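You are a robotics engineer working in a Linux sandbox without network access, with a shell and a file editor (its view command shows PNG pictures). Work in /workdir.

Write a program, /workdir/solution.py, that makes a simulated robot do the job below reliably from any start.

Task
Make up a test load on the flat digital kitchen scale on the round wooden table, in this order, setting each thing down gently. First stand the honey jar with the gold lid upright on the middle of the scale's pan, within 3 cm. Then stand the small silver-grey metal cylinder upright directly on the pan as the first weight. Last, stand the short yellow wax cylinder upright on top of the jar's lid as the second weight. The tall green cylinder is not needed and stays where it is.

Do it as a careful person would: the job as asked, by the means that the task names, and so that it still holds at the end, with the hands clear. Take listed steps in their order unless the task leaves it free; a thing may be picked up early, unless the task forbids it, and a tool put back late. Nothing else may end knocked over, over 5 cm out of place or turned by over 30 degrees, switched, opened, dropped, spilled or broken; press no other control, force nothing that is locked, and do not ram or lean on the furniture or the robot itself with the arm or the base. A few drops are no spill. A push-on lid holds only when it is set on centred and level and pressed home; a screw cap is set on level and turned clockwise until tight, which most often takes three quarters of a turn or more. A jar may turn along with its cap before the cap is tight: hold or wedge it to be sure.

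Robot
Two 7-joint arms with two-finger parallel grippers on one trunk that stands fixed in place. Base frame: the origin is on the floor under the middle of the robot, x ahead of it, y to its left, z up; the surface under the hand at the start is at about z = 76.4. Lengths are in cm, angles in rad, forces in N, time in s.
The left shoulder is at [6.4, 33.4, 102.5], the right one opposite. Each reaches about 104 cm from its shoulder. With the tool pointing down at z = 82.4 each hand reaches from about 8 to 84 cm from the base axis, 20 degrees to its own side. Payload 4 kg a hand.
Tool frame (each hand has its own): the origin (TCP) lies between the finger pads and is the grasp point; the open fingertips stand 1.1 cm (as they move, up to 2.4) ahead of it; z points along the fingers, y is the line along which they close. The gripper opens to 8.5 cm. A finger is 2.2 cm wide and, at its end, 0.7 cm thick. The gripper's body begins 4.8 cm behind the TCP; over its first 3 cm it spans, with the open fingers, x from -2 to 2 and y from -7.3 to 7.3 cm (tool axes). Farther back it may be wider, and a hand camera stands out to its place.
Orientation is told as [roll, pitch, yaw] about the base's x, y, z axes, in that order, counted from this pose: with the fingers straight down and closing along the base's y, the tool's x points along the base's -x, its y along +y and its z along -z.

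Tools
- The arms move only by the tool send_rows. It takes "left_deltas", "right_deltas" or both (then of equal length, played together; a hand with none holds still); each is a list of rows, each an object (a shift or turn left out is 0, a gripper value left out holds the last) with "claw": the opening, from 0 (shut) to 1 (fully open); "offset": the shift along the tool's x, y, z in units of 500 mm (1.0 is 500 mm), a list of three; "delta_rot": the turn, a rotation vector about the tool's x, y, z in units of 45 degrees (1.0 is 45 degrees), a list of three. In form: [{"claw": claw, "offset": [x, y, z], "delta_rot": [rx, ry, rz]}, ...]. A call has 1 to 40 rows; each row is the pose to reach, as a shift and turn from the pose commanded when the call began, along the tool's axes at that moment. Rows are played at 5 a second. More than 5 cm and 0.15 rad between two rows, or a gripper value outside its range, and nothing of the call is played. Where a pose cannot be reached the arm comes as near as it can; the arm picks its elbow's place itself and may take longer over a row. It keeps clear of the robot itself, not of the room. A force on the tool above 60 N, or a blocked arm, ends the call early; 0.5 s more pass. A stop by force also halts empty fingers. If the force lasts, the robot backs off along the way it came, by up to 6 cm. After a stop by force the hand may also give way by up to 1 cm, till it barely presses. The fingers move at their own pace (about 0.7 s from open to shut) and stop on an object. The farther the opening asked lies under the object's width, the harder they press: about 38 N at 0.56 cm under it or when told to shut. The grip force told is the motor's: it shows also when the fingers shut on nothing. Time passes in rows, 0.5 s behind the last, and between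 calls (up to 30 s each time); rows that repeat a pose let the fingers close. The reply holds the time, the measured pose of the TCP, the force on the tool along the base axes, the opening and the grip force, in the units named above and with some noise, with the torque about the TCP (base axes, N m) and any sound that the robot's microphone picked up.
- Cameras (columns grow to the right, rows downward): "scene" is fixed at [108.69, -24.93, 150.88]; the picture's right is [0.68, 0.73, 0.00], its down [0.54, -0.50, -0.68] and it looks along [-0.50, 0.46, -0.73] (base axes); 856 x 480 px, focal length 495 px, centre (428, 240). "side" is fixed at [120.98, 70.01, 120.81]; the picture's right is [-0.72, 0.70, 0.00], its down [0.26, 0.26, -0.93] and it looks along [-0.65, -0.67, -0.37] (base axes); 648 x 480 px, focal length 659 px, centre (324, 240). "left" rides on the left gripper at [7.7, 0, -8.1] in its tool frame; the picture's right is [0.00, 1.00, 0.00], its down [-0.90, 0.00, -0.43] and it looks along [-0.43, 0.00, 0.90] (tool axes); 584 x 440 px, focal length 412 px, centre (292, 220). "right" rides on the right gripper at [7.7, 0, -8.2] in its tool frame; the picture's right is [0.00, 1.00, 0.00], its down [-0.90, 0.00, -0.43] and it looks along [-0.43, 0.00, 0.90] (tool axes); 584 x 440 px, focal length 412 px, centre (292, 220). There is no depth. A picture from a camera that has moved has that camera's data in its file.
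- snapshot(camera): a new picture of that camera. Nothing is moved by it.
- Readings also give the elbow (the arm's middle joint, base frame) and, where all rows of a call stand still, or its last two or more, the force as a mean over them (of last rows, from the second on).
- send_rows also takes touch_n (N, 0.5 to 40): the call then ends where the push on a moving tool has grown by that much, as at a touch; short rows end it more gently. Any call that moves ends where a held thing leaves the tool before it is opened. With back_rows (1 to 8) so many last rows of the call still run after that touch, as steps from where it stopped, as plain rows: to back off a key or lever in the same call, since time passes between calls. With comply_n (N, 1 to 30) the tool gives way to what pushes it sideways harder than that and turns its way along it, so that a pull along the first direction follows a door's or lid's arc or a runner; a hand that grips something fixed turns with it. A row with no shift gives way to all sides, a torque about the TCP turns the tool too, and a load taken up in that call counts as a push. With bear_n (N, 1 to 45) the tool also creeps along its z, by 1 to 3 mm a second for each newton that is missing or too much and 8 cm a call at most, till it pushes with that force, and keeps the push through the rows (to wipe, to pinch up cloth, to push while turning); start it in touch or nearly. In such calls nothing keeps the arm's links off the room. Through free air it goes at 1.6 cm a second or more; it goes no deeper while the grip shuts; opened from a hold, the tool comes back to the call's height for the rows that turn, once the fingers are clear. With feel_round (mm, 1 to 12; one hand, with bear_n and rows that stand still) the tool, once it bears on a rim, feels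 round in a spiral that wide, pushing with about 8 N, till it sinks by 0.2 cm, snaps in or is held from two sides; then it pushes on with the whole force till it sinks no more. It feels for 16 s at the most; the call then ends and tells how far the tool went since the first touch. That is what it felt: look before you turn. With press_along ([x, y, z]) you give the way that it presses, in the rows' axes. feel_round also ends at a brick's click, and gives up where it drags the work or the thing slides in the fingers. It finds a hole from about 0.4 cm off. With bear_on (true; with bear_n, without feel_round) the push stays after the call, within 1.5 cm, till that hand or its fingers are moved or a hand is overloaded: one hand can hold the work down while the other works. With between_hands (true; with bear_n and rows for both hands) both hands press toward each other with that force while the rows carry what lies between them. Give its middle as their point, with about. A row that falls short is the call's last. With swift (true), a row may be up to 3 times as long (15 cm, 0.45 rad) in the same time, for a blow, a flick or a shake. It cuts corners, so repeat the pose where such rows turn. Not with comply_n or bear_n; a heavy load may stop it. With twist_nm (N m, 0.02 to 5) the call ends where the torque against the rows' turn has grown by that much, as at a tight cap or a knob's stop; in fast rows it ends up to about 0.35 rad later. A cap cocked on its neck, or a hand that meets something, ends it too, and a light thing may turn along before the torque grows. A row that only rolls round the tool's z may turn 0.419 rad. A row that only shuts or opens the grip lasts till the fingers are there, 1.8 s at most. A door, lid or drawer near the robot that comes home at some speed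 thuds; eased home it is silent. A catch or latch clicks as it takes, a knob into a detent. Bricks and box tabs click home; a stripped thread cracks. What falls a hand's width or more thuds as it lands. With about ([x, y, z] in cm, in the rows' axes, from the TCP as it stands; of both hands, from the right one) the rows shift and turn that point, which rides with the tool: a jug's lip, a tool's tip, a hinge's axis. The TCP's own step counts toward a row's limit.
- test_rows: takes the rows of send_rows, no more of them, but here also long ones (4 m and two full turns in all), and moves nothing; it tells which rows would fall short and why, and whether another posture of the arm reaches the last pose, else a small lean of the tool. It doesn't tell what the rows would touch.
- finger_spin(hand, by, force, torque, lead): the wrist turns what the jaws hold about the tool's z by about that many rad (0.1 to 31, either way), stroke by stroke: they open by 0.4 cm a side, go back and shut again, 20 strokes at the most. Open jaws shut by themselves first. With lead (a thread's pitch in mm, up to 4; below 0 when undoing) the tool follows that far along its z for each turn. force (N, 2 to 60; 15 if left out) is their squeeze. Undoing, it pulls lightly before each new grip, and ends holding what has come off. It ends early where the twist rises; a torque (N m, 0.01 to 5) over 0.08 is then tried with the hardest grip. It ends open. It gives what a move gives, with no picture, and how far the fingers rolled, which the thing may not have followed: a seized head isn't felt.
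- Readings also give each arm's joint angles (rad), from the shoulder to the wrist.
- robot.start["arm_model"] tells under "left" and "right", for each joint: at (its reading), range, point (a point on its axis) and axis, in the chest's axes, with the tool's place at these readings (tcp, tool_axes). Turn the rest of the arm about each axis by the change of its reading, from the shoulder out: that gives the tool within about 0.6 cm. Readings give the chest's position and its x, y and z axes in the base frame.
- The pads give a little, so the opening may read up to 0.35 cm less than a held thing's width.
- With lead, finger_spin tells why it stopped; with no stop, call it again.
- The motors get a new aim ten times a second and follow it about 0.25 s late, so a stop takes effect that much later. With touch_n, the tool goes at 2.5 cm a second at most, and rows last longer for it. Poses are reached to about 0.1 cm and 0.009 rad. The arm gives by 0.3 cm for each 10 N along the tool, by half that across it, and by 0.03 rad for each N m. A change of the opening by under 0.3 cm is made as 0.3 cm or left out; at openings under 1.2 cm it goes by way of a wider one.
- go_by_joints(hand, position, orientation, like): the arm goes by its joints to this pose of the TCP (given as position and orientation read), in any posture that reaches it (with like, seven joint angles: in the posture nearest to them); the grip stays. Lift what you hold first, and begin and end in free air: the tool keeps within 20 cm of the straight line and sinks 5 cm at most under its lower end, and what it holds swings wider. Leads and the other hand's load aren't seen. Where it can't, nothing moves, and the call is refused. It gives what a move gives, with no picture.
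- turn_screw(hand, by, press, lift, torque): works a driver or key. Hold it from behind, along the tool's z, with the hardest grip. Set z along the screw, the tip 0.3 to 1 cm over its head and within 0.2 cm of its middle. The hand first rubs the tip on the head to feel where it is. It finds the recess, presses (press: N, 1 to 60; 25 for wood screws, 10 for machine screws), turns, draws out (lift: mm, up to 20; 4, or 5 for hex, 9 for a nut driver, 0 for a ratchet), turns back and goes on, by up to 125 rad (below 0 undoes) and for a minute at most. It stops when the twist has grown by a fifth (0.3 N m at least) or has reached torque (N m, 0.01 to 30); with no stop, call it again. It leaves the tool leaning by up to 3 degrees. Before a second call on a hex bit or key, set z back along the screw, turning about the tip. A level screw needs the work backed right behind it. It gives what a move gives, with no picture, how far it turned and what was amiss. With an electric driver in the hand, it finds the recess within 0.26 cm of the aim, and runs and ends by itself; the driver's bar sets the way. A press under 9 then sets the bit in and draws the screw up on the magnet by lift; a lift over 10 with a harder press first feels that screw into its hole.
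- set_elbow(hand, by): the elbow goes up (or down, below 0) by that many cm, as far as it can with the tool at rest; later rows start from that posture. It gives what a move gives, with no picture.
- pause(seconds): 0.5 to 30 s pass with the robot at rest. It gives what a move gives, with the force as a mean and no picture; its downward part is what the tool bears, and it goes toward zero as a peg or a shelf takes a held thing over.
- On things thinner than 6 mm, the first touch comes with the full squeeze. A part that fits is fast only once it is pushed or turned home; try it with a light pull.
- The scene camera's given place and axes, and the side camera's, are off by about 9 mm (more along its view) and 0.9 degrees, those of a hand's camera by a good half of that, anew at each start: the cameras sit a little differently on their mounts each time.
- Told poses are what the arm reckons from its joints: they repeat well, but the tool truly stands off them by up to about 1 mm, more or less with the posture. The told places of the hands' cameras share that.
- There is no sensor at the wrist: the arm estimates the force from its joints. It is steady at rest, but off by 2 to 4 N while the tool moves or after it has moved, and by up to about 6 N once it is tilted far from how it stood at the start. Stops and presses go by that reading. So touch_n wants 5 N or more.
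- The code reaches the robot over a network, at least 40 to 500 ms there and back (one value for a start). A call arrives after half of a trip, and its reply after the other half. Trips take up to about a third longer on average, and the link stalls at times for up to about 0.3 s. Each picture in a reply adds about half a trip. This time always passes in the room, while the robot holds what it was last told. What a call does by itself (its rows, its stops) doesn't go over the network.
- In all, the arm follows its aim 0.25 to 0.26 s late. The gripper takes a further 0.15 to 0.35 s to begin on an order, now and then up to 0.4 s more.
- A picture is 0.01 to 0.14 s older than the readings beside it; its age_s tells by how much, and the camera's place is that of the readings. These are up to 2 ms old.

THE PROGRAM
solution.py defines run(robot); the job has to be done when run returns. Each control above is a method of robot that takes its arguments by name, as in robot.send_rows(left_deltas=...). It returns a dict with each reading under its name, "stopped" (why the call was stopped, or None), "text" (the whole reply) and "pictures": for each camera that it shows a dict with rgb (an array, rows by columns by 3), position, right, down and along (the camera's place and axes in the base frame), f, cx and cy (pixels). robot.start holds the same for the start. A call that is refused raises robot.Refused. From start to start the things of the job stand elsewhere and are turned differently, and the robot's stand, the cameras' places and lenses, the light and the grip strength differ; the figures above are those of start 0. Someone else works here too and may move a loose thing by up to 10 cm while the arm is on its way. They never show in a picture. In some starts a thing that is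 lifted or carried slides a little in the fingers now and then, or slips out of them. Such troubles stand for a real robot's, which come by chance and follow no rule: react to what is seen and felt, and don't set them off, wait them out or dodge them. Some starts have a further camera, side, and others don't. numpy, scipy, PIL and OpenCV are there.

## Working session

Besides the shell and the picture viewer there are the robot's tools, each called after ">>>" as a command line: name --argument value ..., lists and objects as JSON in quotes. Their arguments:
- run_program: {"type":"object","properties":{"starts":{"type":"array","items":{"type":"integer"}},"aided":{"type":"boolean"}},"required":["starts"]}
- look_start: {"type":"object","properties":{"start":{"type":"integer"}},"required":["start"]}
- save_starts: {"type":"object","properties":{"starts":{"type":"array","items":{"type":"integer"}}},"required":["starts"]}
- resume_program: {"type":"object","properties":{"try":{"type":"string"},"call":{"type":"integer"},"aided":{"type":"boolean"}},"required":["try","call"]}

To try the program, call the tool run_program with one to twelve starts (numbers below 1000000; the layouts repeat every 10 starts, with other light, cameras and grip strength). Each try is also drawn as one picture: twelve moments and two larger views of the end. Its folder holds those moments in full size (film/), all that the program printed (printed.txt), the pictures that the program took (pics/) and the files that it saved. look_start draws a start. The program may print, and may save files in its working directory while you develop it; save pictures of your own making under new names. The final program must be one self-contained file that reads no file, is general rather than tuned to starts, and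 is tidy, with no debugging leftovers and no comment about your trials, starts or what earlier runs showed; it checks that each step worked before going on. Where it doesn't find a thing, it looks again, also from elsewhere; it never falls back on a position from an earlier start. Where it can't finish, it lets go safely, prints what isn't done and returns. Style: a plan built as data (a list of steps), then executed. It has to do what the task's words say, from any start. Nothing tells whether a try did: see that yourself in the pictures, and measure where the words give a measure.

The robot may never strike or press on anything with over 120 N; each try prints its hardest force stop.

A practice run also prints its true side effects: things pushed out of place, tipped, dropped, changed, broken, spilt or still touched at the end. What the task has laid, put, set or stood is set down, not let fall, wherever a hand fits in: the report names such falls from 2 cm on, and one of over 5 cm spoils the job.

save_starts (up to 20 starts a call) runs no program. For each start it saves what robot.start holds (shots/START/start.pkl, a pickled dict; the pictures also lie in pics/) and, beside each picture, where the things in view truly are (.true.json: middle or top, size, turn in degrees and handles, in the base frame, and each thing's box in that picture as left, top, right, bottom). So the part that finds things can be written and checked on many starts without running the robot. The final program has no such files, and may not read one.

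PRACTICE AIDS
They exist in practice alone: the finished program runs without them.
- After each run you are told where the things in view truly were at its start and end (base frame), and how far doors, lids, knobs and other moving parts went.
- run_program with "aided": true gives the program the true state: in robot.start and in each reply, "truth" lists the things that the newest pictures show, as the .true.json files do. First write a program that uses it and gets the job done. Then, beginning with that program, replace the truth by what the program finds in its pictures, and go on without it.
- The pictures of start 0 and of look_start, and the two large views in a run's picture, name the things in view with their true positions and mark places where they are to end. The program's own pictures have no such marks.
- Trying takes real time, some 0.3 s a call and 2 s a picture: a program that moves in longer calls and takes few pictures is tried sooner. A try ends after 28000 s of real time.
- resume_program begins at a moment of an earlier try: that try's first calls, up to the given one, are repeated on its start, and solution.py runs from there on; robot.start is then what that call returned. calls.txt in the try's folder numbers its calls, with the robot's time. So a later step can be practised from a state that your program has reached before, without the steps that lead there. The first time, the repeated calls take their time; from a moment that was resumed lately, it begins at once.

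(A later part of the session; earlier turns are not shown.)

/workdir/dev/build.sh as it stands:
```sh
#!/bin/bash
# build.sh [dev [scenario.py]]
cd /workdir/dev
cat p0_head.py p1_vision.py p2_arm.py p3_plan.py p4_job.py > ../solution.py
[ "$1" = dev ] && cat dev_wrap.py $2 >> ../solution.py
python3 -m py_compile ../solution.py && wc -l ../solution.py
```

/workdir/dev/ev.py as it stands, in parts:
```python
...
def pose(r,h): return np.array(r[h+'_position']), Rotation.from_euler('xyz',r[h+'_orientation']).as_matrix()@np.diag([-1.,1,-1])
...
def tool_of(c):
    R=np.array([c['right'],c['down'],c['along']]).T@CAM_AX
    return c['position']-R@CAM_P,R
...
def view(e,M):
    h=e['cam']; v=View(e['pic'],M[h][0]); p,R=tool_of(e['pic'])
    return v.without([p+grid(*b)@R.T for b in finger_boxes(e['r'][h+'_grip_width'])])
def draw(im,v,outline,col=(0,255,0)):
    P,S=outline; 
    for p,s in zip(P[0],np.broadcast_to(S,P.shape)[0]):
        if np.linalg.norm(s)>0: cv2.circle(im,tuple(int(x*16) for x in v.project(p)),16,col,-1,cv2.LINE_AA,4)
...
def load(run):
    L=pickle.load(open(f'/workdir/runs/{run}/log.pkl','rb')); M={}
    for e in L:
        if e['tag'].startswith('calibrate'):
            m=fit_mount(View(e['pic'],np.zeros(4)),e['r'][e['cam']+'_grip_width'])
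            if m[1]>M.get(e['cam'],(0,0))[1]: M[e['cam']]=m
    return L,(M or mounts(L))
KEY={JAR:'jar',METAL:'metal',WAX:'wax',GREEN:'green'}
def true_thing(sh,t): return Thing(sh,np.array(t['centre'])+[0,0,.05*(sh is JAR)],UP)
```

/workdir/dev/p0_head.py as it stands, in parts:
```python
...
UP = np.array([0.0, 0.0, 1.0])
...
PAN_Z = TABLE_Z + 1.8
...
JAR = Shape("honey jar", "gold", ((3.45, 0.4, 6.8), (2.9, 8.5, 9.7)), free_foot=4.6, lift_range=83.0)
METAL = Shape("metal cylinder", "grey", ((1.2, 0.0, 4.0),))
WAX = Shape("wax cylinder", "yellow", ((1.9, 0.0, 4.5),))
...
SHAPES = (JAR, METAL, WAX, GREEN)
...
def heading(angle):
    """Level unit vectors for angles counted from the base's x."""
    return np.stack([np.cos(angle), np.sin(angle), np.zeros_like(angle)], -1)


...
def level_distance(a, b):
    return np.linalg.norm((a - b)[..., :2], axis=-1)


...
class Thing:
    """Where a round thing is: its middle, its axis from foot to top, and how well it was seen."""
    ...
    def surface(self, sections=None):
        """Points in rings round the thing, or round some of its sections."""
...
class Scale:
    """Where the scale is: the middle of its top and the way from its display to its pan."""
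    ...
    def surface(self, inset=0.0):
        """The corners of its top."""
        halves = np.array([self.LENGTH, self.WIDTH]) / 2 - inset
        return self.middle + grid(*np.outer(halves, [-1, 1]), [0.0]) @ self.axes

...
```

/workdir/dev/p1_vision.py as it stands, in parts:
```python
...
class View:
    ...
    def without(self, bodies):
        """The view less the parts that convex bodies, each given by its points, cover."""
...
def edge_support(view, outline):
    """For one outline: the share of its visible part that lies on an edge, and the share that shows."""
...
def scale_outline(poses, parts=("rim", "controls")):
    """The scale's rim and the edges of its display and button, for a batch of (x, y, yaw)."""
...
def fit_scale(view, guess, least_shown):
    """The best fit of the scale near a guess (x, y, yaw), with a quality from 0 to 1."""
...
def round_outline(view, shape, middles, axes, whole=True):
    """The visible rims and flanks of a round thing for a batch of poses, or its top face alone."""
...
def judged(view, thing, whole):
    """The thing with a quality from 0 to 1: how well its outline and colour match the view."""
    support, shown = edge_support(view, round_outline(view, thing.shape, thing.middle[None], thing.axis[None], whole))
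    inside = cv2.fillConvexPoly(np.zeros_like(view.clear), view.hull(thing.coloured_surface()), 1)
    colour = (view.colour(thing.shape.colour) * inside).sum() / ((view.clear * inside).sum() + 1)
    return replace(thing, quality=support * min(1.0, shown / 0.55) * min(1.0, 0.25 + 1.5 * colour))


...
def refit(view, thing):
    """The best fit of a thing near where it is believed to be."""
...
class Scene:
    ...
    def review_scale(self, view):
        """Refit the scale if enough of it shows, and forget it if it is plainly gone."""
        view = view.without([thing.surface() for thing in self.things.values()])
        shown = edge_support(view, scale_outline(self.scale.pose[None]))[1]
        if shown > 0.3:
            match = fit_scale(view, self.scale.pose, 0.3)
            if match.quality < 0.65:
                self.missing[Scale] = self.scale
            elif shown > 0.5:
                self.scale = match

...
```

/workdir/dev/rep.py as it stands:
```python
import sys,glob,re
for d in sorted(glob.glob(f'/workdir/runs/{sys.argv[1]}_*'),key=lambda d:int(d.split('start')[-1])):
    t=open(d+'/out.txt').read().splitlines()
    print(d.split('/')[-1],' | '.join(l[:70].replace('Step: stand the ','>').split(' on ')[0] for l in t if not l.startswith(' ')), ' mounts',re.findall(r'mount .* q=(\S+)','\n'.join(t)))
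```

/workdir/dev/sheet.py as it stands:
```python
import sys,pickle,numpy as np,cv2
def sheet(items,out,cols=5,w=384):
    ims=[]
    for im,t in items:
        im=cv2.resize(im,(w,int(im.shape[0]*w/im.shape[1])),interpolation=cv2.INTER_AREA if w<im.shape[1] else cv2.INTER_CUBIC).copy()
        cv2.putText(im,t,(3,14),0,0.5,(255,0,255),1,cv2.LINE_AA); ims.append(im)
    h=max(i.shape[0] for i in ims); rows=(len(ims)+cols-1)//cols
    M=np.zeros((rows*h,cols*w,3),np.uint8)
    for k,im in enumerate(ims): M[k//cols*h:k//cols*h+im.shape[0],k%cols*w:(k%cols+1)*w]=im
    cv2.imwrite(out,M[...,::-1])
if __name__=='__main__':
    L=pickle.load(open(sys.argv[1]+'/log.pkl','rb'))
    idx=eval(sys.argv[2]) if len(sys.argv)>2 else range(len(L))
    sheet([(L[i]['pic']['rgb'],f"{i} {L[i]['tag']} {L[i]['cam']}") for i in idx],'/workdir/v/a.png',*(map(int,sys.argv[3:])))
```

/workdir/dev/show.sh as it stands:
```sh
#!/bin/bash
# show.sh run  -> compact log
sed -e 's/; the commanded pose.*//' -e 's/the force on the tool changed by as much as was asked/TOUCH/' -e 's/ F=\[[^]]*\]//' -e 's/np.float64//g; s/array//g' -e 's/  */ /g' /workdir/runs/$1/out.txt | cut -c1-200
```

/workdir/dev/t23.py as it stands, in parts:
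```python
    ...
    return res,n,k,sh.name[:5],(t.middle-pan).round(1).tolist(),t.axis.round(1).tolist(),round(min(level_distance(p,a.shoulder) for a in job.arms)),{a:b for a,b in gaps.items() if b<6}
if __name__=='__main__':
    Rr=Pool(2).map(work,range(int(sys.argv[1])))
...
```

View /workdir/v/a.png

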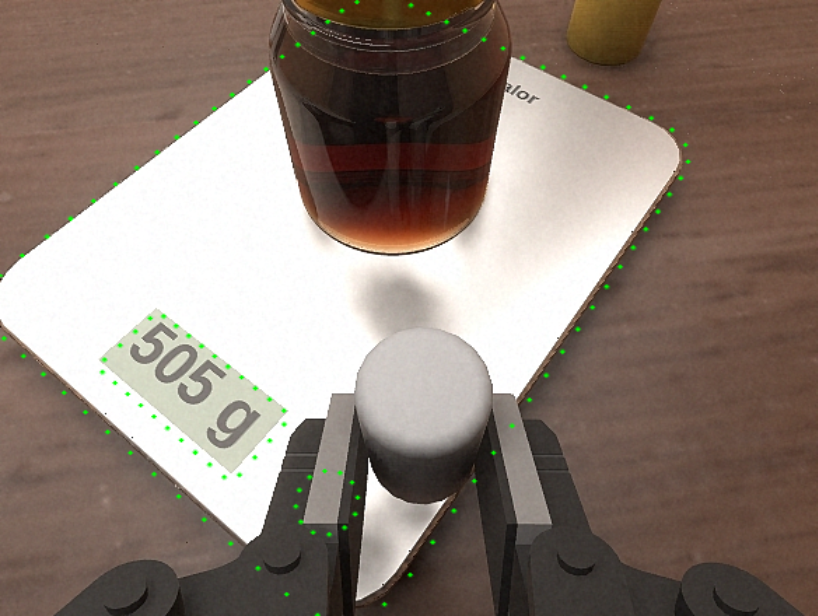

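```bash
cd /workdir/dev; cat > t26.py <<'E'
from ev import *
from multiprocessing import Pool
def work(run):
    L,M=load(run); out=[]; rng=np.random.default_rng(1)
    for i,e in enumerate(L):
        if not (e['tag'].startswith('look<look_past') or 'inspect' in e['tag']) or e['cam'] not in M: continue
        k=e['known']
        if 'pan' not in k: continue
        p=np.array(k['pan'].get('centre',k['pan'].get('top'))); sc=Scale(np.array([p[0]-1.8,p[1],PAN_Z]),0.)
        v=view(e,M); hid=[]
        for sh in SHAPES:
            t=k.get(KEY[sh])
            if t: 
                T=true_thing(sh,t); held=level_distance(T.middle,tool_of(e['pic'])[0])<4 and abs(T.middle[2]-tool_of(e['pic'])[0][2])<5
                hid.append(T.middle+(1.25 if held else 1)*(T.surface()-T.middle))
        v=v.without(hid); shown=edge_support(v,scale_outline(sc.pose[None]))[1]
        if shown<.3: continue
        q=fit_scale(v,sc.pose,.3).quality
        d=heading(rng.uniform(0,6.28))*rng.uniform(3,10); sc2=Scale(sc.middle+d,0.)
        sh2=edge_support(v,scale_outline(sc2.pose[None]))[1]
        out.append((run,i,round(q,2),round(shown,2),round(fit_scale(v,sc2.pose,.3).quality,2) if sh2>.3 else None))
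    return out
if __name__=='__main__':
    runs=[d.split('/')[-2] for d in sorted(glob.glob('/workdir/runs/01[0-4]_*/log.pkl'))]
    R=sum(Pool(2).map(work,runs),[])
    print(len(R)); print(sorted(R,key=lambda r:r[2])[:12]); print(sorted([float(r[4]) for r in R if r[4] is not None])[::-1][:30])
E
time python3 t26.py | sed 's/np.float64//g'
```

```text
95
[('014_start6', 23, (0.56), (0.64), (0.26)), ('014_start6', 33, (0.7), (0.64), (0.48)), ('012_start8', 22, (0.75), (0.34), None), ('013_start0', 29, (0.76), (0.47), (0.34)), ('014_start6', 17, (0.77), (0.41), (0.41)), ('013_start0', 30, (0.79), (0.34), None), ('012_start8', 23, (0.81), (0.39), None), ('013_start0', 14, (0.82), (0.44), None), ('014_start6', 34, (0.83), (0.38), None), ('010_start0', 10, (0.84), (0.34), None), ('010_start3', 12, (0.84), (0.49), None), ('012_start4', 39, (0.84), (0.49), (0.17))]
[0.66, 0.61, 0.61, 0.6, 0.52, 0.51, 0.5, 0.5, 0.5, 0.49, 0.48, 0.45, 0.45, 0.44, 0.44, 0.43, 0.41, 0.41, 0.4, 0.4, 0.39, 0.38, 0.37, 0.36, 0.35, 0.34, 0.34, 0.32, 0.32, 0.3]
real	0m8.958s
user	0m13.555s
sys	0m1.794s
```

```bash
cd /workdir/dev; sed -i 's/if match.quality < 0.65:/if match.quality < 0.55:/' p1_vision.py; ./build.sh dev
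```

```text
1390 ../solution.py
```

>>> run_program --starts '[20,21,22,23,24,25,26,27,28,29,30,31]' --aided true

```text
start 20: the program ran to its end; ended at 271 s after 102 calls; force stops 0; side effects: none; picture: runs/015_start20/film.png
truly, at the start (base frame, cm): honey jar middle [86.6, 38.6, 81.2], turned 20.0 degrees; kitchen scale pan top [66.8, 14.9, 78.2], turned -90.0 degrees; solder ingot middle [75.5, -5.7, 78.4], turned 109.0 degrees; cake of wax middle [89.1, 0.2, 78.6], turned 48.0 degrees; lid middle [86.6, 38.6, 85.6], turned 20.0 degrees; kitchen scale tare button middle [56.4, 9.4, 78.3], slid to -0.0 (shut 0.0, open 0.2); kitchen scale middle [65.0, 14.9, 77.3], turned -90.0 degrees; bar of polishing compound middle [83.0, 27.9, 80.4], turned -90.0 degrees
truly, at the end (base frame, cm): honey jar middle [67.1, 15.1, 83.0], turned 29.0 degrees; kitchen scale pan top [66.8, 14.9, 78.2], turned -90.0 degrees; solder ingot middle [62.5, 10.6, 80.2], turned 119.0 degrees; cake of wax middle [67.0, 15.2, 90.4], turned 65.0 degrees; lid middle [67.1, 15.1, 87.4], turned 29.0 degrees
truly, parts that move: kitchen scale tare button slides from 0 (shut) to 2 (open) mm: -0 at the start, -0 to -0 on the way, -0 at the end

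start 21: the program ran to its end; ended at 328 s after 135 calls; force stops 0; side effects: none; picture: runs/015_start21/film.png
truly, at the start (base frame, cm): honey jar middle [60.0, 22.2, 81.2], turned 101.0 degrees; kitchen scale pan top [48.8, -5.0, 78.2], turned -90.0 degrees; solder ingot middle [50.1, -17.9, 78.4], turned 177.0 degrees; cake of wax middle [65.5, -9.3, 78.6], turned 94.0 degrees; lid middle [60.0, 22.2, 85.6], turned 101.0 degrees; kitchen scale tare button middle [38.4, -10.5, 78.3], slid to -0.0 (shut 0.0, open 0.2); kitchen scale middle [47.0, -5.0, 77.3], turned -90.0 degrees; bar of polishing compound middle [65.0, 8.0, 80.4], turned -90.0 degrees
truly, at the end (base frame, cm): honey jar middle [48.8, -5.3, 83.0], turned 64.0 degrees; kitchen scale pan top [48.8, -5.0, 78.2], turned -90.0 degrees; solder ingot middle [44.5, -9.5, 80.2], turned 41.0 degrees; cake of wax middle [48.7, -5.4, 90.4], turned 90.0 degrees; lid middle [48.8, -5.3, 87.4], turned 64.0 degrees
truly, parts that move: kitchen scale tare button slides from 0 (shut) to 2 (open) mm: -0 at the start, -0 to -0 on the way, -0 at the end

start 22: the program ran to its end; ended at 189 s after 86 calls; force stops 0; side effects: none; picture: runs/015_start22/film.png
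truly, at the start (base frame, cm): honey jar middle [64.3, 33.3, 81.2], turned -52.0 degrees; kitchen scale pan top [61.8, 9.5, 78.2], turned -90.0 degrees; solder ingot middle [63.2, -2.4, 78.4], turned -162.0 degrees; cake of wax middle [47.4, -7.2, 78.6], turned 34.0 degrees; lid middle [64.3, 33.3, 85.6], turned -52.0 degrees; kitchen scale tare button middle [51.4, 4.0, 78.3], slid to -0.0 (shut 0.0, open 0.2); kitchen scale middle [60.0, 9.5, 77.3], turned -90.0 degrees
truly, at the end (base frame, cm): honey jar middle [62.0, 9.3, 83.0], turned -76.0 degrees; kitchen scale pan top [61.8, 9.5, 78.2], turned -90.0 degrees; solder ingot middle [57.1, 5.0, 80.2], turned 146.0 degrees; cake of wax middle [62.0, 9.3, 90.4], turned 67.0 degrees; lid middle [62.0, 9.3, 87.4], turned -76.0 degrees
truly, parts that move: kitchen scale tare button slides from 0 (shut) to 2 (open) mm: -0 at the start, -0 to -0 on the way, -0 at the end

start 23: the program ran to its end; ended at 175 s after 73 calls; force stops 0; side effects: none; picture: runs/015_start23/film.png
truly, at the start (base frame, cm): honey jar middle [94.1, 27.4, 81.2], turned -109.0 degrees; kitchen scale pan top [74.6, 0.0, 78.2], turned -90.0 degrees; solder ingot middle [72.4, -38.9, 78.4], turned 157.0 degrees; cake of wax middle [66.2, -27.5, 78.6], turned 106.0 degrees; lid middle [94.1, 27.4, 85.6], turned -109.0 degrees; kitchen scale tare button middle [64.2, -5.5, 78.3], slid to -0.0 (shut 0.0, open 0.2); kitchen scale middle [72.8, 0.0, 77.3], turned -90.0 degrees
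truly, at the end (base frame, cm): honey jar middle [74.4, 0.1, 83.0], turned -98.0 degrees; kitchen scale pan top [74.6, 0.0, 78.2], turned -90.0 degrees; solder ingot middle [69.8, -4.6, 80.2], turned -159.0 degrees; cake of wax middle [74.5, 0.1, 90.4], turned 126.0 degrees; lid middle [74.4, 0.1, 87.4], turned -98.0 degrees
truly, parts that move: kitchen scale tare button slides from 0 (shut) to 2 (open) mm: -0 at the start, -0 to -0 on the way, -0 at the end

start 24: the program ran to its end; ended at 194 s after 93 calls; force stops 0; side effects: none; picture: runs/015_start24/film.png
truly, at the start (base frame, cm): honey jar middle [41.7, -10.3, 81.2], turned -136.0 degrees; kitchen scale pan top [61.8, -17.6, 78.2], turned -90.0 degrees; solder ingot middle [74.8, -26.8, 78.4], turned -19.0 degrees; cake of wax middle [82.9, -20.4, 78.6], turned -154.0 degrees; lid middle [41.7, -10.3, 85.6], turned -136.0 degrees; kitchen scale tare button middle [51.4, -23.1, 78.3], slid to -0.0 (shut 0.0, open 0.2); kitchen scale middle [60.0, -17.6, 77.3], turned -90.0 degrees
truly, at the end (base frame, cm): honey jar middle [62.1, -17.0, 83.0], turned -152.0 degrees; kitchen scale pan top [61.8, -17.6, 78.2], turned -90.0 degrees; solder ingot middle [57.3, -21.6, 80.2], turned 36.0 degrees; cake of wax middle [62.0, -16.8, 90.4], turned -150.0 degrees; lid middle [62.1, -17.0, 87.4], turned -152.0 degrees; kitchen scale tare button middle [51.4, -23.1, 78.3], slid to -0.0 (shut 0.0, open 0.2)
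truly, parts that move: kitchen scale tare button slides from 0 (shut) to 2 (open) mm: -0 at the start, -0 to -0 on the way, -0 at the end

start 25: the program ran to its end; ended at 156 s after 72 calls; force stops 0; side effects: none; picture: runs/015_start25/film.png
truly, at the start (base frame, cm): honey jar middle [57.6, 22.2, 81.2], turned -21.0 degrees; kitchen scale pan top [62.2, 0.0, 78.2], turned -90.0 degrees; solder ingot middle [64.1, -25.5, 78.4], turned -7.0 degrees; cake of wax middle [66.7, -19.6, 78.6], turned 60.0 degrees; lid middle [57.6, 22.2, 85.6], turned -21.0 degrees; kitchen scale middle [60.4, 0.0, 77.3], turned -90.0 degrees; kitchen scale tare button middle [51.8, -5.5, 78.3], slid to -0.0 (shut 0.0, open 0.2); bar of polishing compound middle [78.4, 13.0, 80.4], turned -90.0 degrees
truly, at the end (base frame, cm): honey jar middle [62.5, -0.3, 83.0], turned -38.0 degrees; kitchen scale pan top [62.2, 0.0, 78.2], turned -90.0 degrees; solder ingot middle [58.0, -4.5, 80.2], turned -1.0 degrees; cake of wax middle [62.6, -0.3, 90.4], turned 77.0 degrees; lid middle [62.5, -0.3, 87.4], turned -38.0 degrees
truly, parts that move: kitchen scale tare button slides from 0 (shut) to 2 (open) mm: -0 at the start, -0 to -0 on the way, -0 at the end

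start 26: the program ran to its end; ended at 195 s after 75 calls; force stops 0; side effects: none; picture: runs/015_start26/film.png
truly, at the start (base frame, cm): honey jar middle [68.2, 25.7, 81.2], turned 151.0 degrees; kitchen scale pan top [61.8, 8.8, 78.2], turned -90.0 degrees; solder ingot middle [57.2, -25.9, 78.4], turned -38.0 degrees; cake of wax middle [76.8, 7.1, 78.6], turned -11.0 degrees; lid middle [68.2, 25.7, 85.6], turned 151.0 degrees; kitchen scale tare button middle [51.4, 3.3, 78.3], slid to -0.0 (shut 0.0, open 0.2); kitchen scale middle [60.0, 8.8, 77.3], turned -90.0 degrees; bar of polishing compound middle [78.0, 21.8, 80.4], turned -90.0 degrees
truly, at the end (base frame, cm): honey jar middle [61.9, 9.0, 83.0], turned 135.0 degrees; kitchen scale pan top [61.8, 8.8, 78.2], turned -90.0 degrees; solder ingot middle [57.6, 4.6, 80.2], turned -8.0 degrees; cake of wax middle [61.8, 9.1, 90.4], turned 7.0 degrees; lid middle [61.9, 9.0, 87.4], turned 135.0 degrees
truly, parts that move: kitchen scale tare button slides from 0 (shut) to 2 (open) mm: -0 at the start, -0 to -0 on the way, -0 at the end

start 27: the program ran to its end; ended at 201 s after 81 calls; force stops 0; side effects: none; picture: runs/015_start27/film.png
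truly, at the start (base frame, cm): honey jar middle [57.7, 17.1, 81.2], turned 6.0 degrees; kitchen scale pan top [53.0, -5.0, 78.2], turned -90.0 degrees; solder ingot middle [45.9, -19.5, 78.4], turned 105.0 degrees; cake of wax middle [78.3, -18.3, 78.6], turned -1.0 degrees; lid middle [57.7, 17.1, 85.6], turned 6.0 degrees; kitchen scale tare button middle [42.6, -10.5, 78.3], slid to -0.0 (shut 0.0, open 0.2); kitchen scale middle [51.2, -5.0, 77.3], turned -90.0 degrees; bar of polishing compound middle [69.2, 8.0, 80.4], turned -90.0 degrees
truly, at the end (base frame, cm): honey jar middle [53.1, -5.3, 83.0], turned -19.0 degrees; kitchen scale pan top [53.0, -5.0, 78.2], turned -90.0 degrees; solder ingot middle [48.3, -0.4, 80.2], turned 115.0 degrees; cake of wax middle [52.9, -5.3, 90.4], turned 21.0 degrees; lid middle [53.1, -5.3, 87.4], turned -19.0 degrees
truly, parts that move: kitchen scale tare button slides from 0 (shut) to 2 (open) mm: -0 at the start, -0 to -0 on the way, -0 at the end

start 28: the program ran to its end; ended at 177 s after 83 calls; force stops 0; side effects: none; picture: runs/015_start28/film.png
truly, at the start (base frame, cm): honey jar middle [80.4, 46.2, 81.2], turned 130.0 degrees; kitchen scale pan top [61.8, 16.9, 78.2], turned -90.0 degrees; solder ingot middle [62.4, -17.2, 78.4], turned -126.0 degrees; cake of wax middle [56.5, -10.1, 78.6], turned 131.0 degrees; lid middle [80.4, 46.2, 85.6], turned 130.0 degrees; kitchen scale tare button middle [51.4, 11.4, 78.3], slid to -0.0 (shut 0.0, open 0.2); kitchen scale middle [60.0, 16.9, 77.3], turned -90.0 degrees; bar of polishing compound middle [78.0, 29.9, 80.4], turned -90.0 degrees
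truly, at the end (base frame, cm): honey jar middle [61.6, 16.8, 83.0], turned 104.0 degrees; kitchen scale pan top [61.8, 16.9, 78.2], turned -90.0 degrees; solder ingot middle [57.2, 21.2, 80.2], turned -129.0 degrees; cake of wax middle [61.7, 16.8, 90.4], turned 154.0 degrees; lid middle [61.6, 16.8, 87.4], turned 104.0 degrees
truly, parts that move: kitchen scale tare button slides from 0 (shut) to 2 (open) mm: -0 at the start, -0 to -0 on the way, -0 at the end

start 29: the program ran to its end; ended at 214 s after 87 calls; force stops 0; side effects: none; picture: runs/015_start29/film.png
truly, at the start (base frame, cm): honey jar middle [53.6, 5.7, 81.2], turned 92.0 degrees; kitchen scale pan top [72.0, 0.0, 78.2], turned -90.0 degrees; solder ingot middle [42.9, -12.7, 78.4], turned -42.0 degrees; cake of wax middle [57.0, -16.7, 78.6], turned 60.0 degrees; lid middle [53.6, 5.7, 85.6], turned 92.0 degrees; kitchen scale tare button middle [61.6, -5.5, 78.3], slid to -0.0 (shut 0.0, open 0.2); kitchen scale middle [70.2, 0.0, 77.3], turned -90.0 degrees
truly, at the end (base frame, cm): honey jar middle [72.3, -0.3, 83.0], turned 96.0 degrees; kitchen scale pan top [72.0, 0.0, 78.2], turned -90.0 degrees; solder ingot middle [67.7, 4.4, 80.2], turned -39.0 degrees; cake of wax middle [72.5, -0.3, 90.4], turned 78.0 degrees; lid middle [72.3, -0.3, 87.4], turned 96.0 degrees
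truly, parts that move: kitchen scale tare button slides from 0 (shut) to 2 (open) mm: -0 at the start, -0 to -0 on the way, -0 at the end

start 30: the program ran to its end; ended at 173 s after 70 calls; force stops 0; side effects: none; picture: runs/015_start30/film.png
truly, at the start (base frame, cm): honey jar middle [86.6, 38.6, 81.2], turned 20.0 degrees; kitchen scale pan top [66.8, 14.9, 78.2], turned -90.0 degrees; solder ingot middle [75.5, -5.7, 78.4], turned 109.0 degrees; cake of wax middle [89.1, 0.2, 78.6], turned 48.0 degrees; lid middle [86.6, 38.6, 85.6], turned 20.0 degrees; kitchen scale tare button middle [56.4, 9.4, 78.3], slid to -0.0 (shut 0.0, open 0.2); kitchen scale middle [65.0, 14.9, 77.3], turned -90.0 degrees
truly, at the end (base frame, cm): honey jar middle [67.2, 14.9, 83.0], turned -1.0 degrees; kitchen scale pan top [66.8, 14.9, 78.2], turned -90.0 degrees; solder ingot middle [62.4, 19.3, 80.2], turned 92.0 degrees; cake of wax middle [67.3, 15.1, 90.4], turned 65.0 degrees; lid middle [67.2, 14.9, 87.4], turned -1.0 degrees
truly, parts that move: kitchen scale tare button slides from 0 (shut) to 2 (open) mm: -0 at the start, -0 to -0 on the way, -0 at the end

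start 31: the program ran to its end; ended at 167 s after 68 calls; force stops 0; side effects: none; picture: runs/015_start31/film.png
truly, at the start (base frame, cm): honey jar middle [60.0, 22.2, 81.2], turned 101.0 degrees; kitchen scale pan top [48.8, -5.0, 78.2], turned -90.0 degrees; solder ingot middle [50.1, -17.9, 78.4], turned 177.0 degrees; cake of wax middle [65.5, -9.3, 78.6], turned 94.0 degrees; lid middle [60.0, 22.2, 85.6], turned 101.0 degrees; kitchen scale tare button middle [38.4, -10.5, 78.3], slid to -0.0 (shut 0.0, open 0.2); kitchen scale middle [47.0, -5.0, 77.3], turned -90.0 degrees; bar of polishing compound middle [65.0, 8.0, 80.4], turned -90.0 degrees
truly, at the end (base frame, cm): honey jar middle [48.7, -4.7, 83.0], turned 71.0 degrees; kitchen scale pan top [48.8, -5.0, 78.2], turned -90.0 degrees; solder ingot middle [44.3, -9.2, 80.2], turned 169.0 degrees; cake of wax middle [48.6, -4.6, 90.4], turned 107.0 degrees; lid middle [48.7, -4.7, 87.4], turned 71.0 degrees
truly, parts that move: kitchen scale tare button slides from 0 (shut) to 2 (open) mm: -0 at the start, -0 to -0 on the way, -0 at the end
```

```bash
cd /workdir; python3 dev/rep.py 015 | sed 's/honey jar/jar/g; s/ cylinder//g' | cut -c1-420; cat > dev/rep2.py <<'E'
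import sys,glob,re
# unusual events: things tilted or moved, low qualities of wanted things
for d in sorted(glob.glob(f'/workdir/runs/{sys.argv[1]}_*'),key=lambda d:int(d.split('start')[-1])):
    t=open(d+'/out.txt').read()
    tilts=re.findall(r'(\w+)=\[[^]]*\] t(\d+)',t)
    print(d.split('/')[-1],'tilts',[(a,int(b)) for a,b in tilts if int(b)>4],'pics',t.count(' PIC'),'search none',len(re.findall(r'search .* None',t)),'byjoints',t.count('BYJOINTS'),'pauses',t.count('pause'))
E
python3 dev/rep2.py 015
```

```text
015_start20 >jar | Trouble: the left arm stopped: stopped in row 24 (left hand): the held | >jar | >metal | Trouble: the metal is not where it was | >metal | >wax  mounts ['0.89', '0.93']
015_start21 >jar | >metal | Trouble: the left arm stopped: stopped in row 18 (left hand): the held | >metal | >metal | Trouble: the metal is not where it was | >metal | >wax | Trouble: the wax is not where it was | >wax  mounts ['0.93', '0.87']
015_start22 >jar | >metal | >wax  mounts ['0.92', '0.88']
015_start23 >jar | >metal | >wax  mounts ['0.92', '0.94']
015_start24 >jar | >metal | Trouble: the right arm stopped: stopped in row 13 (right hand): the he | >metal | >wax  mounts ['0.92', '0.94']
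015_start25 >jar | >metal | >wax  mounts ['0.91', '0.91']
015_start26 >jar | >metal | >wax  mounts ['0.93', '0.92']
015_start27 >jar | >metal | >wax  mounts ['0.91', '0.89']
015_start28 >jar | >metal | >wax  mounts ['0.91', '0.93']
015_start29 >jar | >metal | Trouble: the metal is not where it was | >metal | >wax  mounts ['0.92', '0.92']
015_start30 >jar | >metal | >wax  mounts ['0.91', '0.92']
015_start31 >jar | >metal | >wax  mounts ['0.92', '0.92']
015_start20 tilts [] pics 30 search none 4 byjoints 0 pauses 1
015_start21 tilts [('metal', 90), ('metal', 90), ('metal', 90), ('metal', 90), ('metal', 90)] pics 40 search none 0 byjoints 0 pauses 1
015_start22 tilts [] pics 29 search none 7 byjoints 0 pauses 0
015_start23 tilts [] pics 23 search none 6 byjoints 0 pauses 0
015_start24 tilts [] pics 29 search none 10 byjoints 0 pauses 1
015_start25 tilts [] pics 24 search none 5 byjoints 0 pauses 0
015_start26 tilts [] pics 24 search none 3 byjoints 0 pauses 0
015_start27 tilts [] pics 25 search none 4 byjoints 0 pauses 0
015_start28 tilts [] pics 26 search none 3 byjoints 0 pauses 0
015_start29 tilts [] pics 29 search none 5 byjoints 0 pauses 0
015_start30 tilts [] pics 22 search none 4 byjoints 0 pauses 0
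015_start31 tilts [] pics 22 search none 0 byjoints 0 pauses 0
```

```bash
cd /workdir; for s in 20 21 24 29; do echo == $s; dev/show.sh 015_start$s | grep -E "PIC.*=|^Trouble|^Step|plan" | cut -c1-150; done
```

```text
== 20
 #3 PIC0 calibrate left jar=[86.6, 38.6, 81.2] t0 pan=[66.8, 14.9, 78.2] tNone metal=[75.5, -5.7, 78.4] t0 wax=[89.1, 0.2, 78.6] t0
 #10 PIC3 look<look_at<find left green=[83.0, 27.9, 80.4] t0
Step: stand the honey jar on the middle of the pan
 plan 0.4s ('left', ([86.86, 38.8 , 82.94, 0.07, 0.35]), 0, ([67.05, 15. , 84.74, -0.3 , 0.35]))
Trouble: the left arm stopped: stopped in row 24 (left hand): the held thing left the tool
Step: stand the honey jar on the middle of the pan
 plan 0.3s ('left', ([86.47, 38.66, 82.99, 0.27, 0.52]), 0, ([67.05, 15. , 84.79, 0.26, 0.52]))
 #34 PIC8 look<pick_up left jar=[87.1, 38.5, 81.2] t0
 #42 PIC11 look<look_past_load left jar=[62.3, 13.7, 87.4] t0
 #44 PIC12 look<look_past_load left jar=[67.0, 15.0, 87.4] t0
 #50 PIC13 look<look_at<inspect left jar=[67.1, 15.0, 83.0] t0
Step: stand the metal cylinder on the pan
 plan 2.6s ('right', ([75.62, -5.58, 79.77, 0.38, 0.17]), 0, ([62.5 , 10.57, 81.57, 0.66, 0.17]))
 #56 PIC15 look<pick_up right metal=[69.5, -4.7, 78.4] t0
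Trouble: the metal cylinder is not where it was
Step: stand the metal cylinder on the pan
 plan 2.3s ('right', ([69.31, -4.48, 79.77, 0.43, 0.17]), 0, ([62.5 , 10.57, 81.57, 0.66, 0.17]))
 #72 PIC21 look<look_past_load right metal=[58.5, 7.6, 83.2] t1
 #74 PIC22 look<look_past_load right metal=[62.5, 10.5, 83.3] t0
 #81 PIC23 look<look_at<inspect left metal=[62.5, 10.6, 80.2] t0
Step: stand the wax cylinder on the jar's lid
 plan 0.4s ('right', ([89.2 , 0.39, 79.66, 0.39, 0.7 ]), 0, ([67.16, 15.04, 91.16, 0.67, 0.7 ]))
 #93 PIC27 look<look_past_load right wax=[63.3, 12.1, 93.7] t0
 #95 PIC28 look<look_past_load right wax=[67.0, 15.3, 93.8] t0
 #101 PIC29 look<look_at<inspect left wax=[67.0, 15.2, 90.4] t0
== 21
 #3 PIC0 calibrate left jar=[60.0, 22.2, 81.2] t0 pan=[48.8, -5.0, 78.2] tNone metal=[50.1, -17.9, 78.4] t0 wax=[65.5, -9.3, 78.6] t0 green=[65.0, 8.0
Step: stand the honey jar on the middle of the pan
 plan 0.6s ('left', ([60.17, 22. , 82.94, -0.21, 0.35]), 0, ([49.06, -5.36, 84.74, -0.73, 0.35]))
 #21 PIC7 look<look_past_load left jar=[45.3, -2.0, 87.2] t0
 #23 PIC8 look<look_past_load left jar=[48.8, -5.2, 87.1] t0
 #29 PIC9 look<look_at<inspect left jar=[48.8, -5.3, 83.0] t0
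Step: stand the metal cylinder on the pan
 plan 2.3s ('left', ([ 50.17, -18.26, 79.77, -0.86, 0.17]), 1, ([44.34, -0.83, 81.57, -0.73, 0.17]))
Trouble: the left arm stopped: stopped in row 18 (left hand): the held thing left the tool
 #45 PIC13 look<look_at<find right metal=[33.5, -10.7, 77.6] t90
Step: stand the metal cylinder on the pan
 plan 0.2s None
 plan 0.2s None
 plan 1.4s ('right', ([ 33.32, -10.71, 79.01, 0.22, 0. ]), 2, ([ 46. , -24. , 79.01, 1.63, 0. ]))
 #58 PIC18 look<look_past_load<move_aside right metal=[46.3, -28.9, 80.8] t90
 #60 PIC19 look<look_past_load<move_aside right metal=[46.0, -23.8, 80.5] t90
Step: stand the metal cylinder on the pan
 plan 0.8s ('left', ([ 44.92, -24.06, 79.36, -3.08, -0.61]), 0, ([ 42.85, -10.75, 81.29, 0.55, 0.96]))
 #69 PIC20 look<pick_up left metal=[46.1, -23.6, 77.6] t90
 #71 PIC21 look<pick_up left metal=[52.6, -21.1, 77.6] t90
Trouble: the metal cylinder is not where it was
Step: stand the metal cylinder on the pan
 plan 0.8s ('left', ([ 51.3 , -21.36, 79.36, -2.84, -0.61]), 0, ([ 42.85, -10.75, 81.29, 0.55, 0.96]))
 #92 PIC27 look<look_past_load left metal=[40.2, -12.4, 82.6] t1
 #94 PIC28 look<look_past_load left metal=[44.5, -9.5, 82.6] t1
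 #102 PIC29 look<look_at<inspect left metal=[44.5, -9.5, 80.2] t0
Step: stand the wax cylinder on the jar's lid
 plan 0.8s ('right', ([65.62, -9.58, 79.73, 0.38, 0.35]), 0, ([48.86, -5.5 , 91.23, 0.58, 0.35]))
Trouble: the wax cylinder is not where it was
Step: stand the wax cylinder on the jar's lid
 plan 0.7s ('left', ([65.3 , -9.23, 79.73, -0.62, 0.35]), 0, ([48.86, -5.5 , 91.23, -0.74, 0.35]))
 #125 PIC37 look<look_past_load left wax=[45.2, -2.1, 93.2] t1
 #127 PIC38 look<look_past_load left wax=[48.7, -5.4, 93.2] t1
 #134 PIC39 look<look_at<inspect left wax=[48.7, -5.4, 90.4] t0
== 24
 #4 PIC0 calibrate left jar=[41.7, -10.3, 81.2] t0 pan=[61.8, -17.6, 78.2] tNone metal=[74.8, -26.8, 78.4] t0 wax=[82.9, -20.4, 78.6] t0
 #16 PIC5 look<look_at<find right green=[78.0, -4.6, 80.4] t0
Step: stand the honey jar on the middle of the pan
 plan 2.6s ('right', ([41.74, -9.64, 82.83, 0.59, 0.17]), 0, ([ 61.96, -17.03, 84.63, 0.29, 0.17]))
 #29 PIC10 look<look_past_load right jar=[57.3, -18.4, 87.3] t1
 #31 PIC11 look<look_past_load right jar=[62.1, -17.0, 87.3] t0
 #37 PIC12 look<look_at<inspect right jar=[62.1, -17.0, 83.0] t0
Step: stand the metal cylinder on the pan
 plan 1.0s ('right', ([ 74.83, -26.36, 79.84, 0.1 , 0.35]), 0, ([ 57.38, -21.62, 81.64, 0.79, 0.35]))
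Trouble: the right arm stopped: stopped in row 13 (right hand): the held thing left the tool
 #52 PIC16 look<look_at<find right metal=[67.4, -32.2, 78.4] t0
Step: stand the metal cylinder on the pan
 plan 1.7s ('right', ([ 67.64, -31.74, 79.84, 0.03, 0.35]), 0, ([ 57.38, -21.62, 81.64, 0.79, 0.35]))
 #63 PIC20 look<look_past_load right metal=[53.8, -25.2, 83.1] t0
 #65 PIC21 look<look_past_load right metal=[57.3, -21.7, 82.9] t0
 #73 PIC22 look<look_at<inspect right metal=[57.3, -21.6, 80.2] t0
Step: stand the wax cylinder on the jar's lid
 plan 0.6s ('right', ([ 83.1 , -19.97, 79.73, 0.17, 0.35]), 0, ([ 62.23, -16.65, 91.23, 0.29, 0.35]))
 #85 PIC26 look<look_past_load right wax=[57.4, -18.1, 93.9] t0
 #87 PIC27 look<look_past_load right wax=[62.1, -16.8, 93.7] t0
 #92 PIC28 look<look_at<inspect right wax=[62.0, -16.8, 90.4] t0
== 29
 #3 PIC0 calibrate left jar=[53.6, 5.7, 81.2] t0 pan=[72.0, 0.0, 78.2] tNone metal=[42.9, -12.7, 78.4] t0 wax=[57.0, -16.7, 78.6] t0
 #10 PIC3 look<look_at<find left green=[88.2, 13.0, 80.4] t0
Step: stand the honey jar on the middle of the pan
 plan 1.4s ('left', ([53.82, 5.64, 82.94, -0.53, 0.35]), 0, ([72.26, -0.16, 84.74, -0.47, 0.35]))
 #29 PIC10 look<look_past_load left jar=[67.8, 2.0, 87.4] t1
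 #31 PIC11 look<look_past_load left jar=[72.3, -0.3, 87.5] t0
 #37 PIC12 look<look_at<inspect left jar=[72.3, -0.3, 83.0] t0
Step: stand the metal cylinder on the pan
 plan 1.5s ('left', ([ 42.92, -12.72, 79.84, -0.9 , 0.35]), 1, ([67.72, 4.48, 81.64, -0.72, 0.35]))
 #42 PIC14 look<pick_up left metal=[39.6, -5.7, 78.4] t0
Trouble: the metal cylinder is not where it was
Step: stand the metal cylinder on the pan
 plan 1.7s ('left', ([39.61, -5.73, 79.77, -0.86, 0.17]), 1, ([67.72, 4.48, 81.57, -0.72, 0.17]))
 #60 PIC20 look<look_past_load left metal=[63.9, 7.7, 83.3] t0
 #62 PIC21 look<look_past_load left metal=[67.7, 4.3, 83.4] t1
 #68 PIC22 look<look_at<inspect left metal=[67.7, 4.4, 80.2] t0
Step: stand the wax cylinder on the jar's lid
 plan 0.8s ('left', ([ 57.16, -16.65, 79.73, -0.78, 0.35]), 0, ([72.44, -0.22, 91.23, -0.47, 0.35]))
 #79 PIC26 look<look_past_load left wax=[68.0, 1.9, 93.8] t0
 #81 PIC27 look<look_past_load left wax=[72.5, -0.2, 93.9] t0
 #86 PIC28 look<look_at<inspect left wax=[72.5, -0.3, 90.4] t0
```

View /workdir/runs/015_start21/film.png

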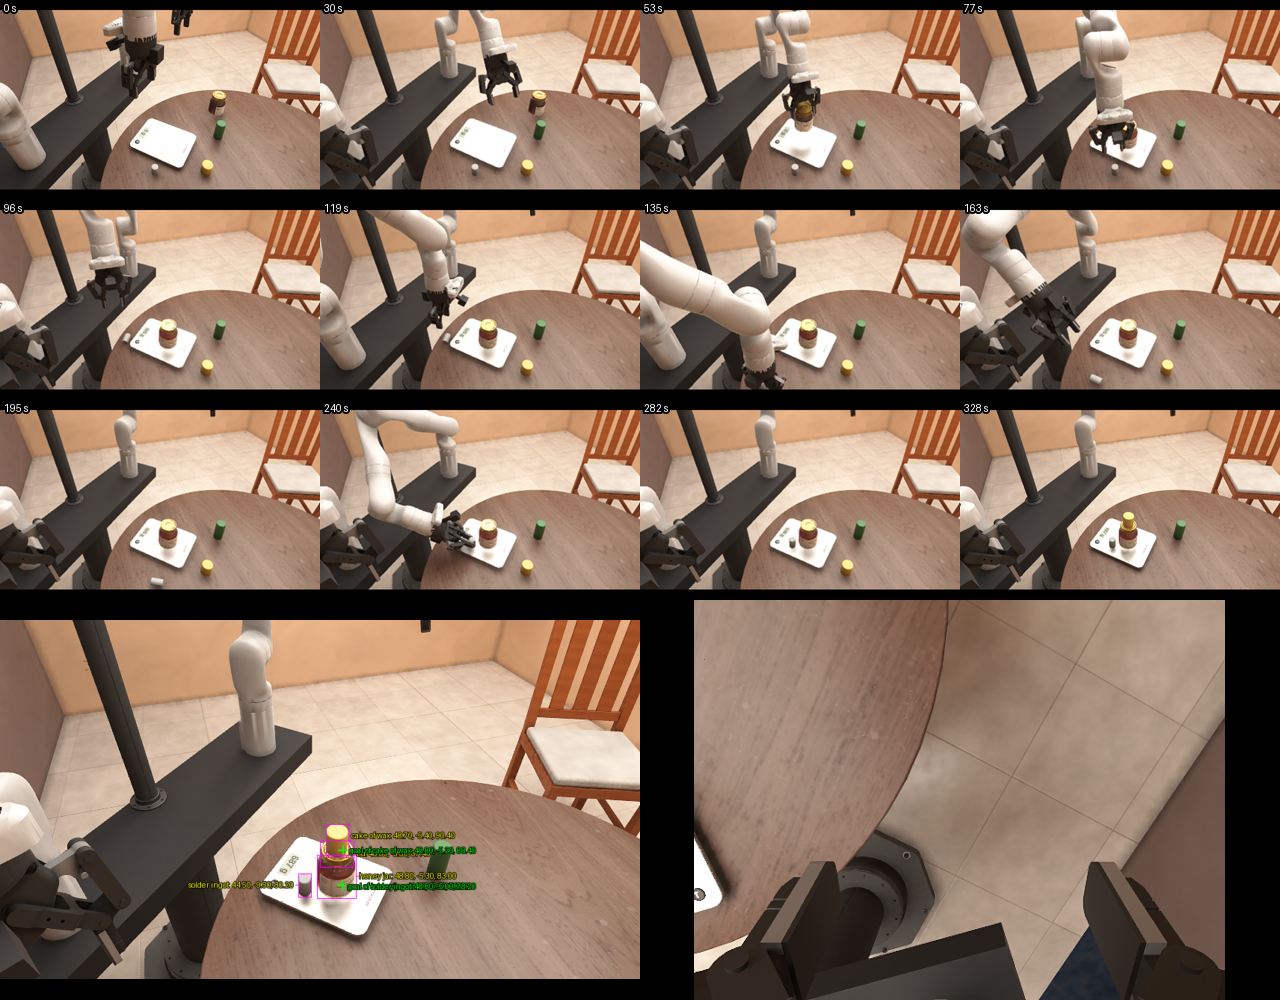

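```bash
cd /workdir; dev/show.sh 015_start21 | grep -E -B12 "^Trouble: the wax" | sed 's/ q=\[[^]]*\]//' | cut -c1-150;  python3 dev/sheet.py runs/015_start21 "[30,31,32]" 3 500
```

```text
 plan 0.8s ('right', ([65.62, -9.58, 79.73, 0.38, 0.35]), 0, ([48.86, -5.5 , 91.23, 0.58, 0.35]))
 #103 258.9 travel<park<take l n=21 p=[45.13, 48.01, 112.03] w=8.51 
 #104 262.9 travel<pick_up r n=17 p=[62.38, -10.75, 98.27] w=5.79 
 #105 267.1 pick_up r n=4 p=[62.43, -10.89, 89.13] w=5.79 
 #106 PIC30 look<pick_up right 
 refit wax cylinder [65.34 -9.29 78.65] ax=[0. 0. 1.] q=1.00
 #107 270.2 pick_up r n=2 p=[63.96, -9.84, 84.02] w=5.79 
 #108 PIC31 look<pick_up right 
 refit wax cylinder [65.47 -9.25 78.65] ax=[0. 0. 1.] q=1.00
 #109 273.1 pick_up r n=2 p=[65.42, -9.27, 79.75] w=5.79 
 #110 PIC32 look<pick_up right 
 refit wax cylinder [65.64 -9.3 78.65] ax=[0. 0. 1.] q=0.43
Trouble: the wax cylinder is not where it was
```

View /workdir/v/a.png

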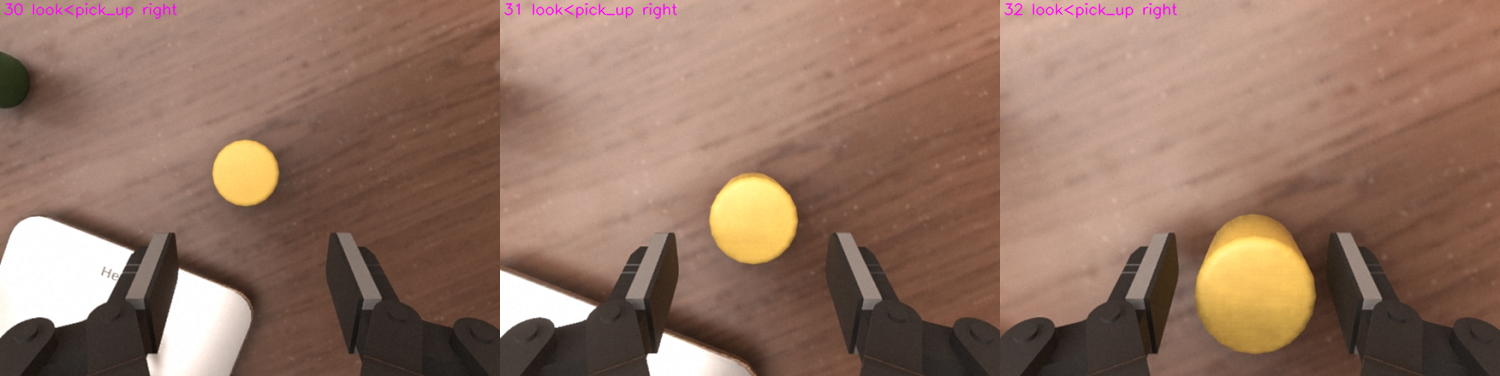

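```bash
cd /workdir/dev; cat > t27.py <<'E'
from ev import *
L,M=load('015_start21')
ims=[]
for i,sh,p in ((32,WAX,[65.47,-9.25,78.65]),(35,WAX,[65.47,-9.25,78.65]),(36,WAX,[65.47,-9.25,78.65]),(12,METAL,[50.1,-17.9,78.4])):
    prior=Thing(sh,np.array(p),UP)
    v=view(L[i],M); a=judged(v,prior,True); b=refit(v,prior)
    o=lambda t: round_outline(v,sh,t.middle[None],t.axis[None])
    print(L[i]['tag'],a.quality,b.quality,b.middle,edge_support(v,o(b)))
    im=L[i]['pic']['rgb'].copy(); draw(im,v,o(b),(255,0,0)); ims.append(im[190:440,190:400])
cv2.imwrite('/workdir/v/a.png',cv2.resize(np.hstack(ims),None,fx=1.8,fy=1.8)[...,::-1])
E
python3 t27.py; cd ..; cat > dev/rep3.py <<'E'
import sys,glob,re
from collections import defaultdict
Q=defaultdict(list)
for d in sorted(sum((glob.glob(f'/workdir/runs/{p}_*') for p in sys.argv[1:]),[])):
    L=open(d+'/out.txt').read().splitlines(); want=None; k=0
    for i,l in enumerate(L):
        if l.startswith('Step'): want=l.split()[3]; k=0
        if 'PIC' in l and 'look<pick_up' in l and want:
            j=i+1
            while 'refit' in L[j]:
                if L[j].split()[1]==want and 'ax=[0. 0. 1.]' in L[j]: Q[want,k%3].append(float(L[j].split('q=')[1]))
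                j+=1
            k+=1
for k in sorted(Q): print(k,len(Q[k]),sorted(Q[k])[:10])
E
python3 dev/rep3.py 010 013 015
```

```text
look<pick_up 0.6346154318183462 0.42031517921115974 [65.64185059 -9.2737471  78.65      ] (np.float64(0.42031517921115974), np.float64(0.999999998530028))
look<pick_up 0.8572328956298723 0.999999997892003 [65.46958684 -9.42398194 78.65      ] (np.float64(0.999999997892003), np.float64(0.999999997892003))
look<pick_up 0.8803639598286473 0.9999999984317104 [65.43769601 -9.33199937 78.65      ] (np.float64(0.9999999984317104), np.float64(0.8308845964966195))
look<pick_up 0.8154018140668606 0.8547430808733879 [ 50.09692508 -18.0401943   78.4       ] (np.float64(0.8547430808733879), np.float64(0.9999999981408727))
('honey', 0) 20 [0.73, 0.76, 0.95, 0.96, 0.98, 1.0, 1.0, 1.0, 1.0, 1.0]
('honey', 1) 20 [0.86, 0.9, 0.93, 0.96, 0.96, 0.97, 1.0, 1.0, 1.0, 1.0]
('honey', 2) 20 [0.71, 0.75, 0.77, 0.8, 0.83, 0.84, 0.85, 0.85, 0.86, 0.86]
('metal', 0) 22 [0.87, 0.88, 0.9, 0.91, 0.98, 1.0, 1.0, 1.0, 1.0, 1.0]
('metal', 1) 22 [0.08, 0.11, 0.15, 0.82, 0.84, 0.85, 0.86, 0.87, 0.88, 0.9]
('metal', 2) 19 [0.8, 0.8, 0.81, 0.81, 0.83, 0.86, 0.86, 0.89, 0.9, 0.9]
('wax', 0) 20 [1.0, 1.0, 1.0, 1.0, 1.0, 1.0, 1.0, 1.0, 1.0, 1.0]
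('wax', 1) 20 [0.05, 0.97, 0.97, 1.0, 1.0, 1.0, 1.0, 1.0, 1.0, 1.0]
('wax', 2) 19 [0.43, 0.97, 1.0, 1.0, 1.0, 1.0, 1.0, 1.0, 1.0, 1.0]
```

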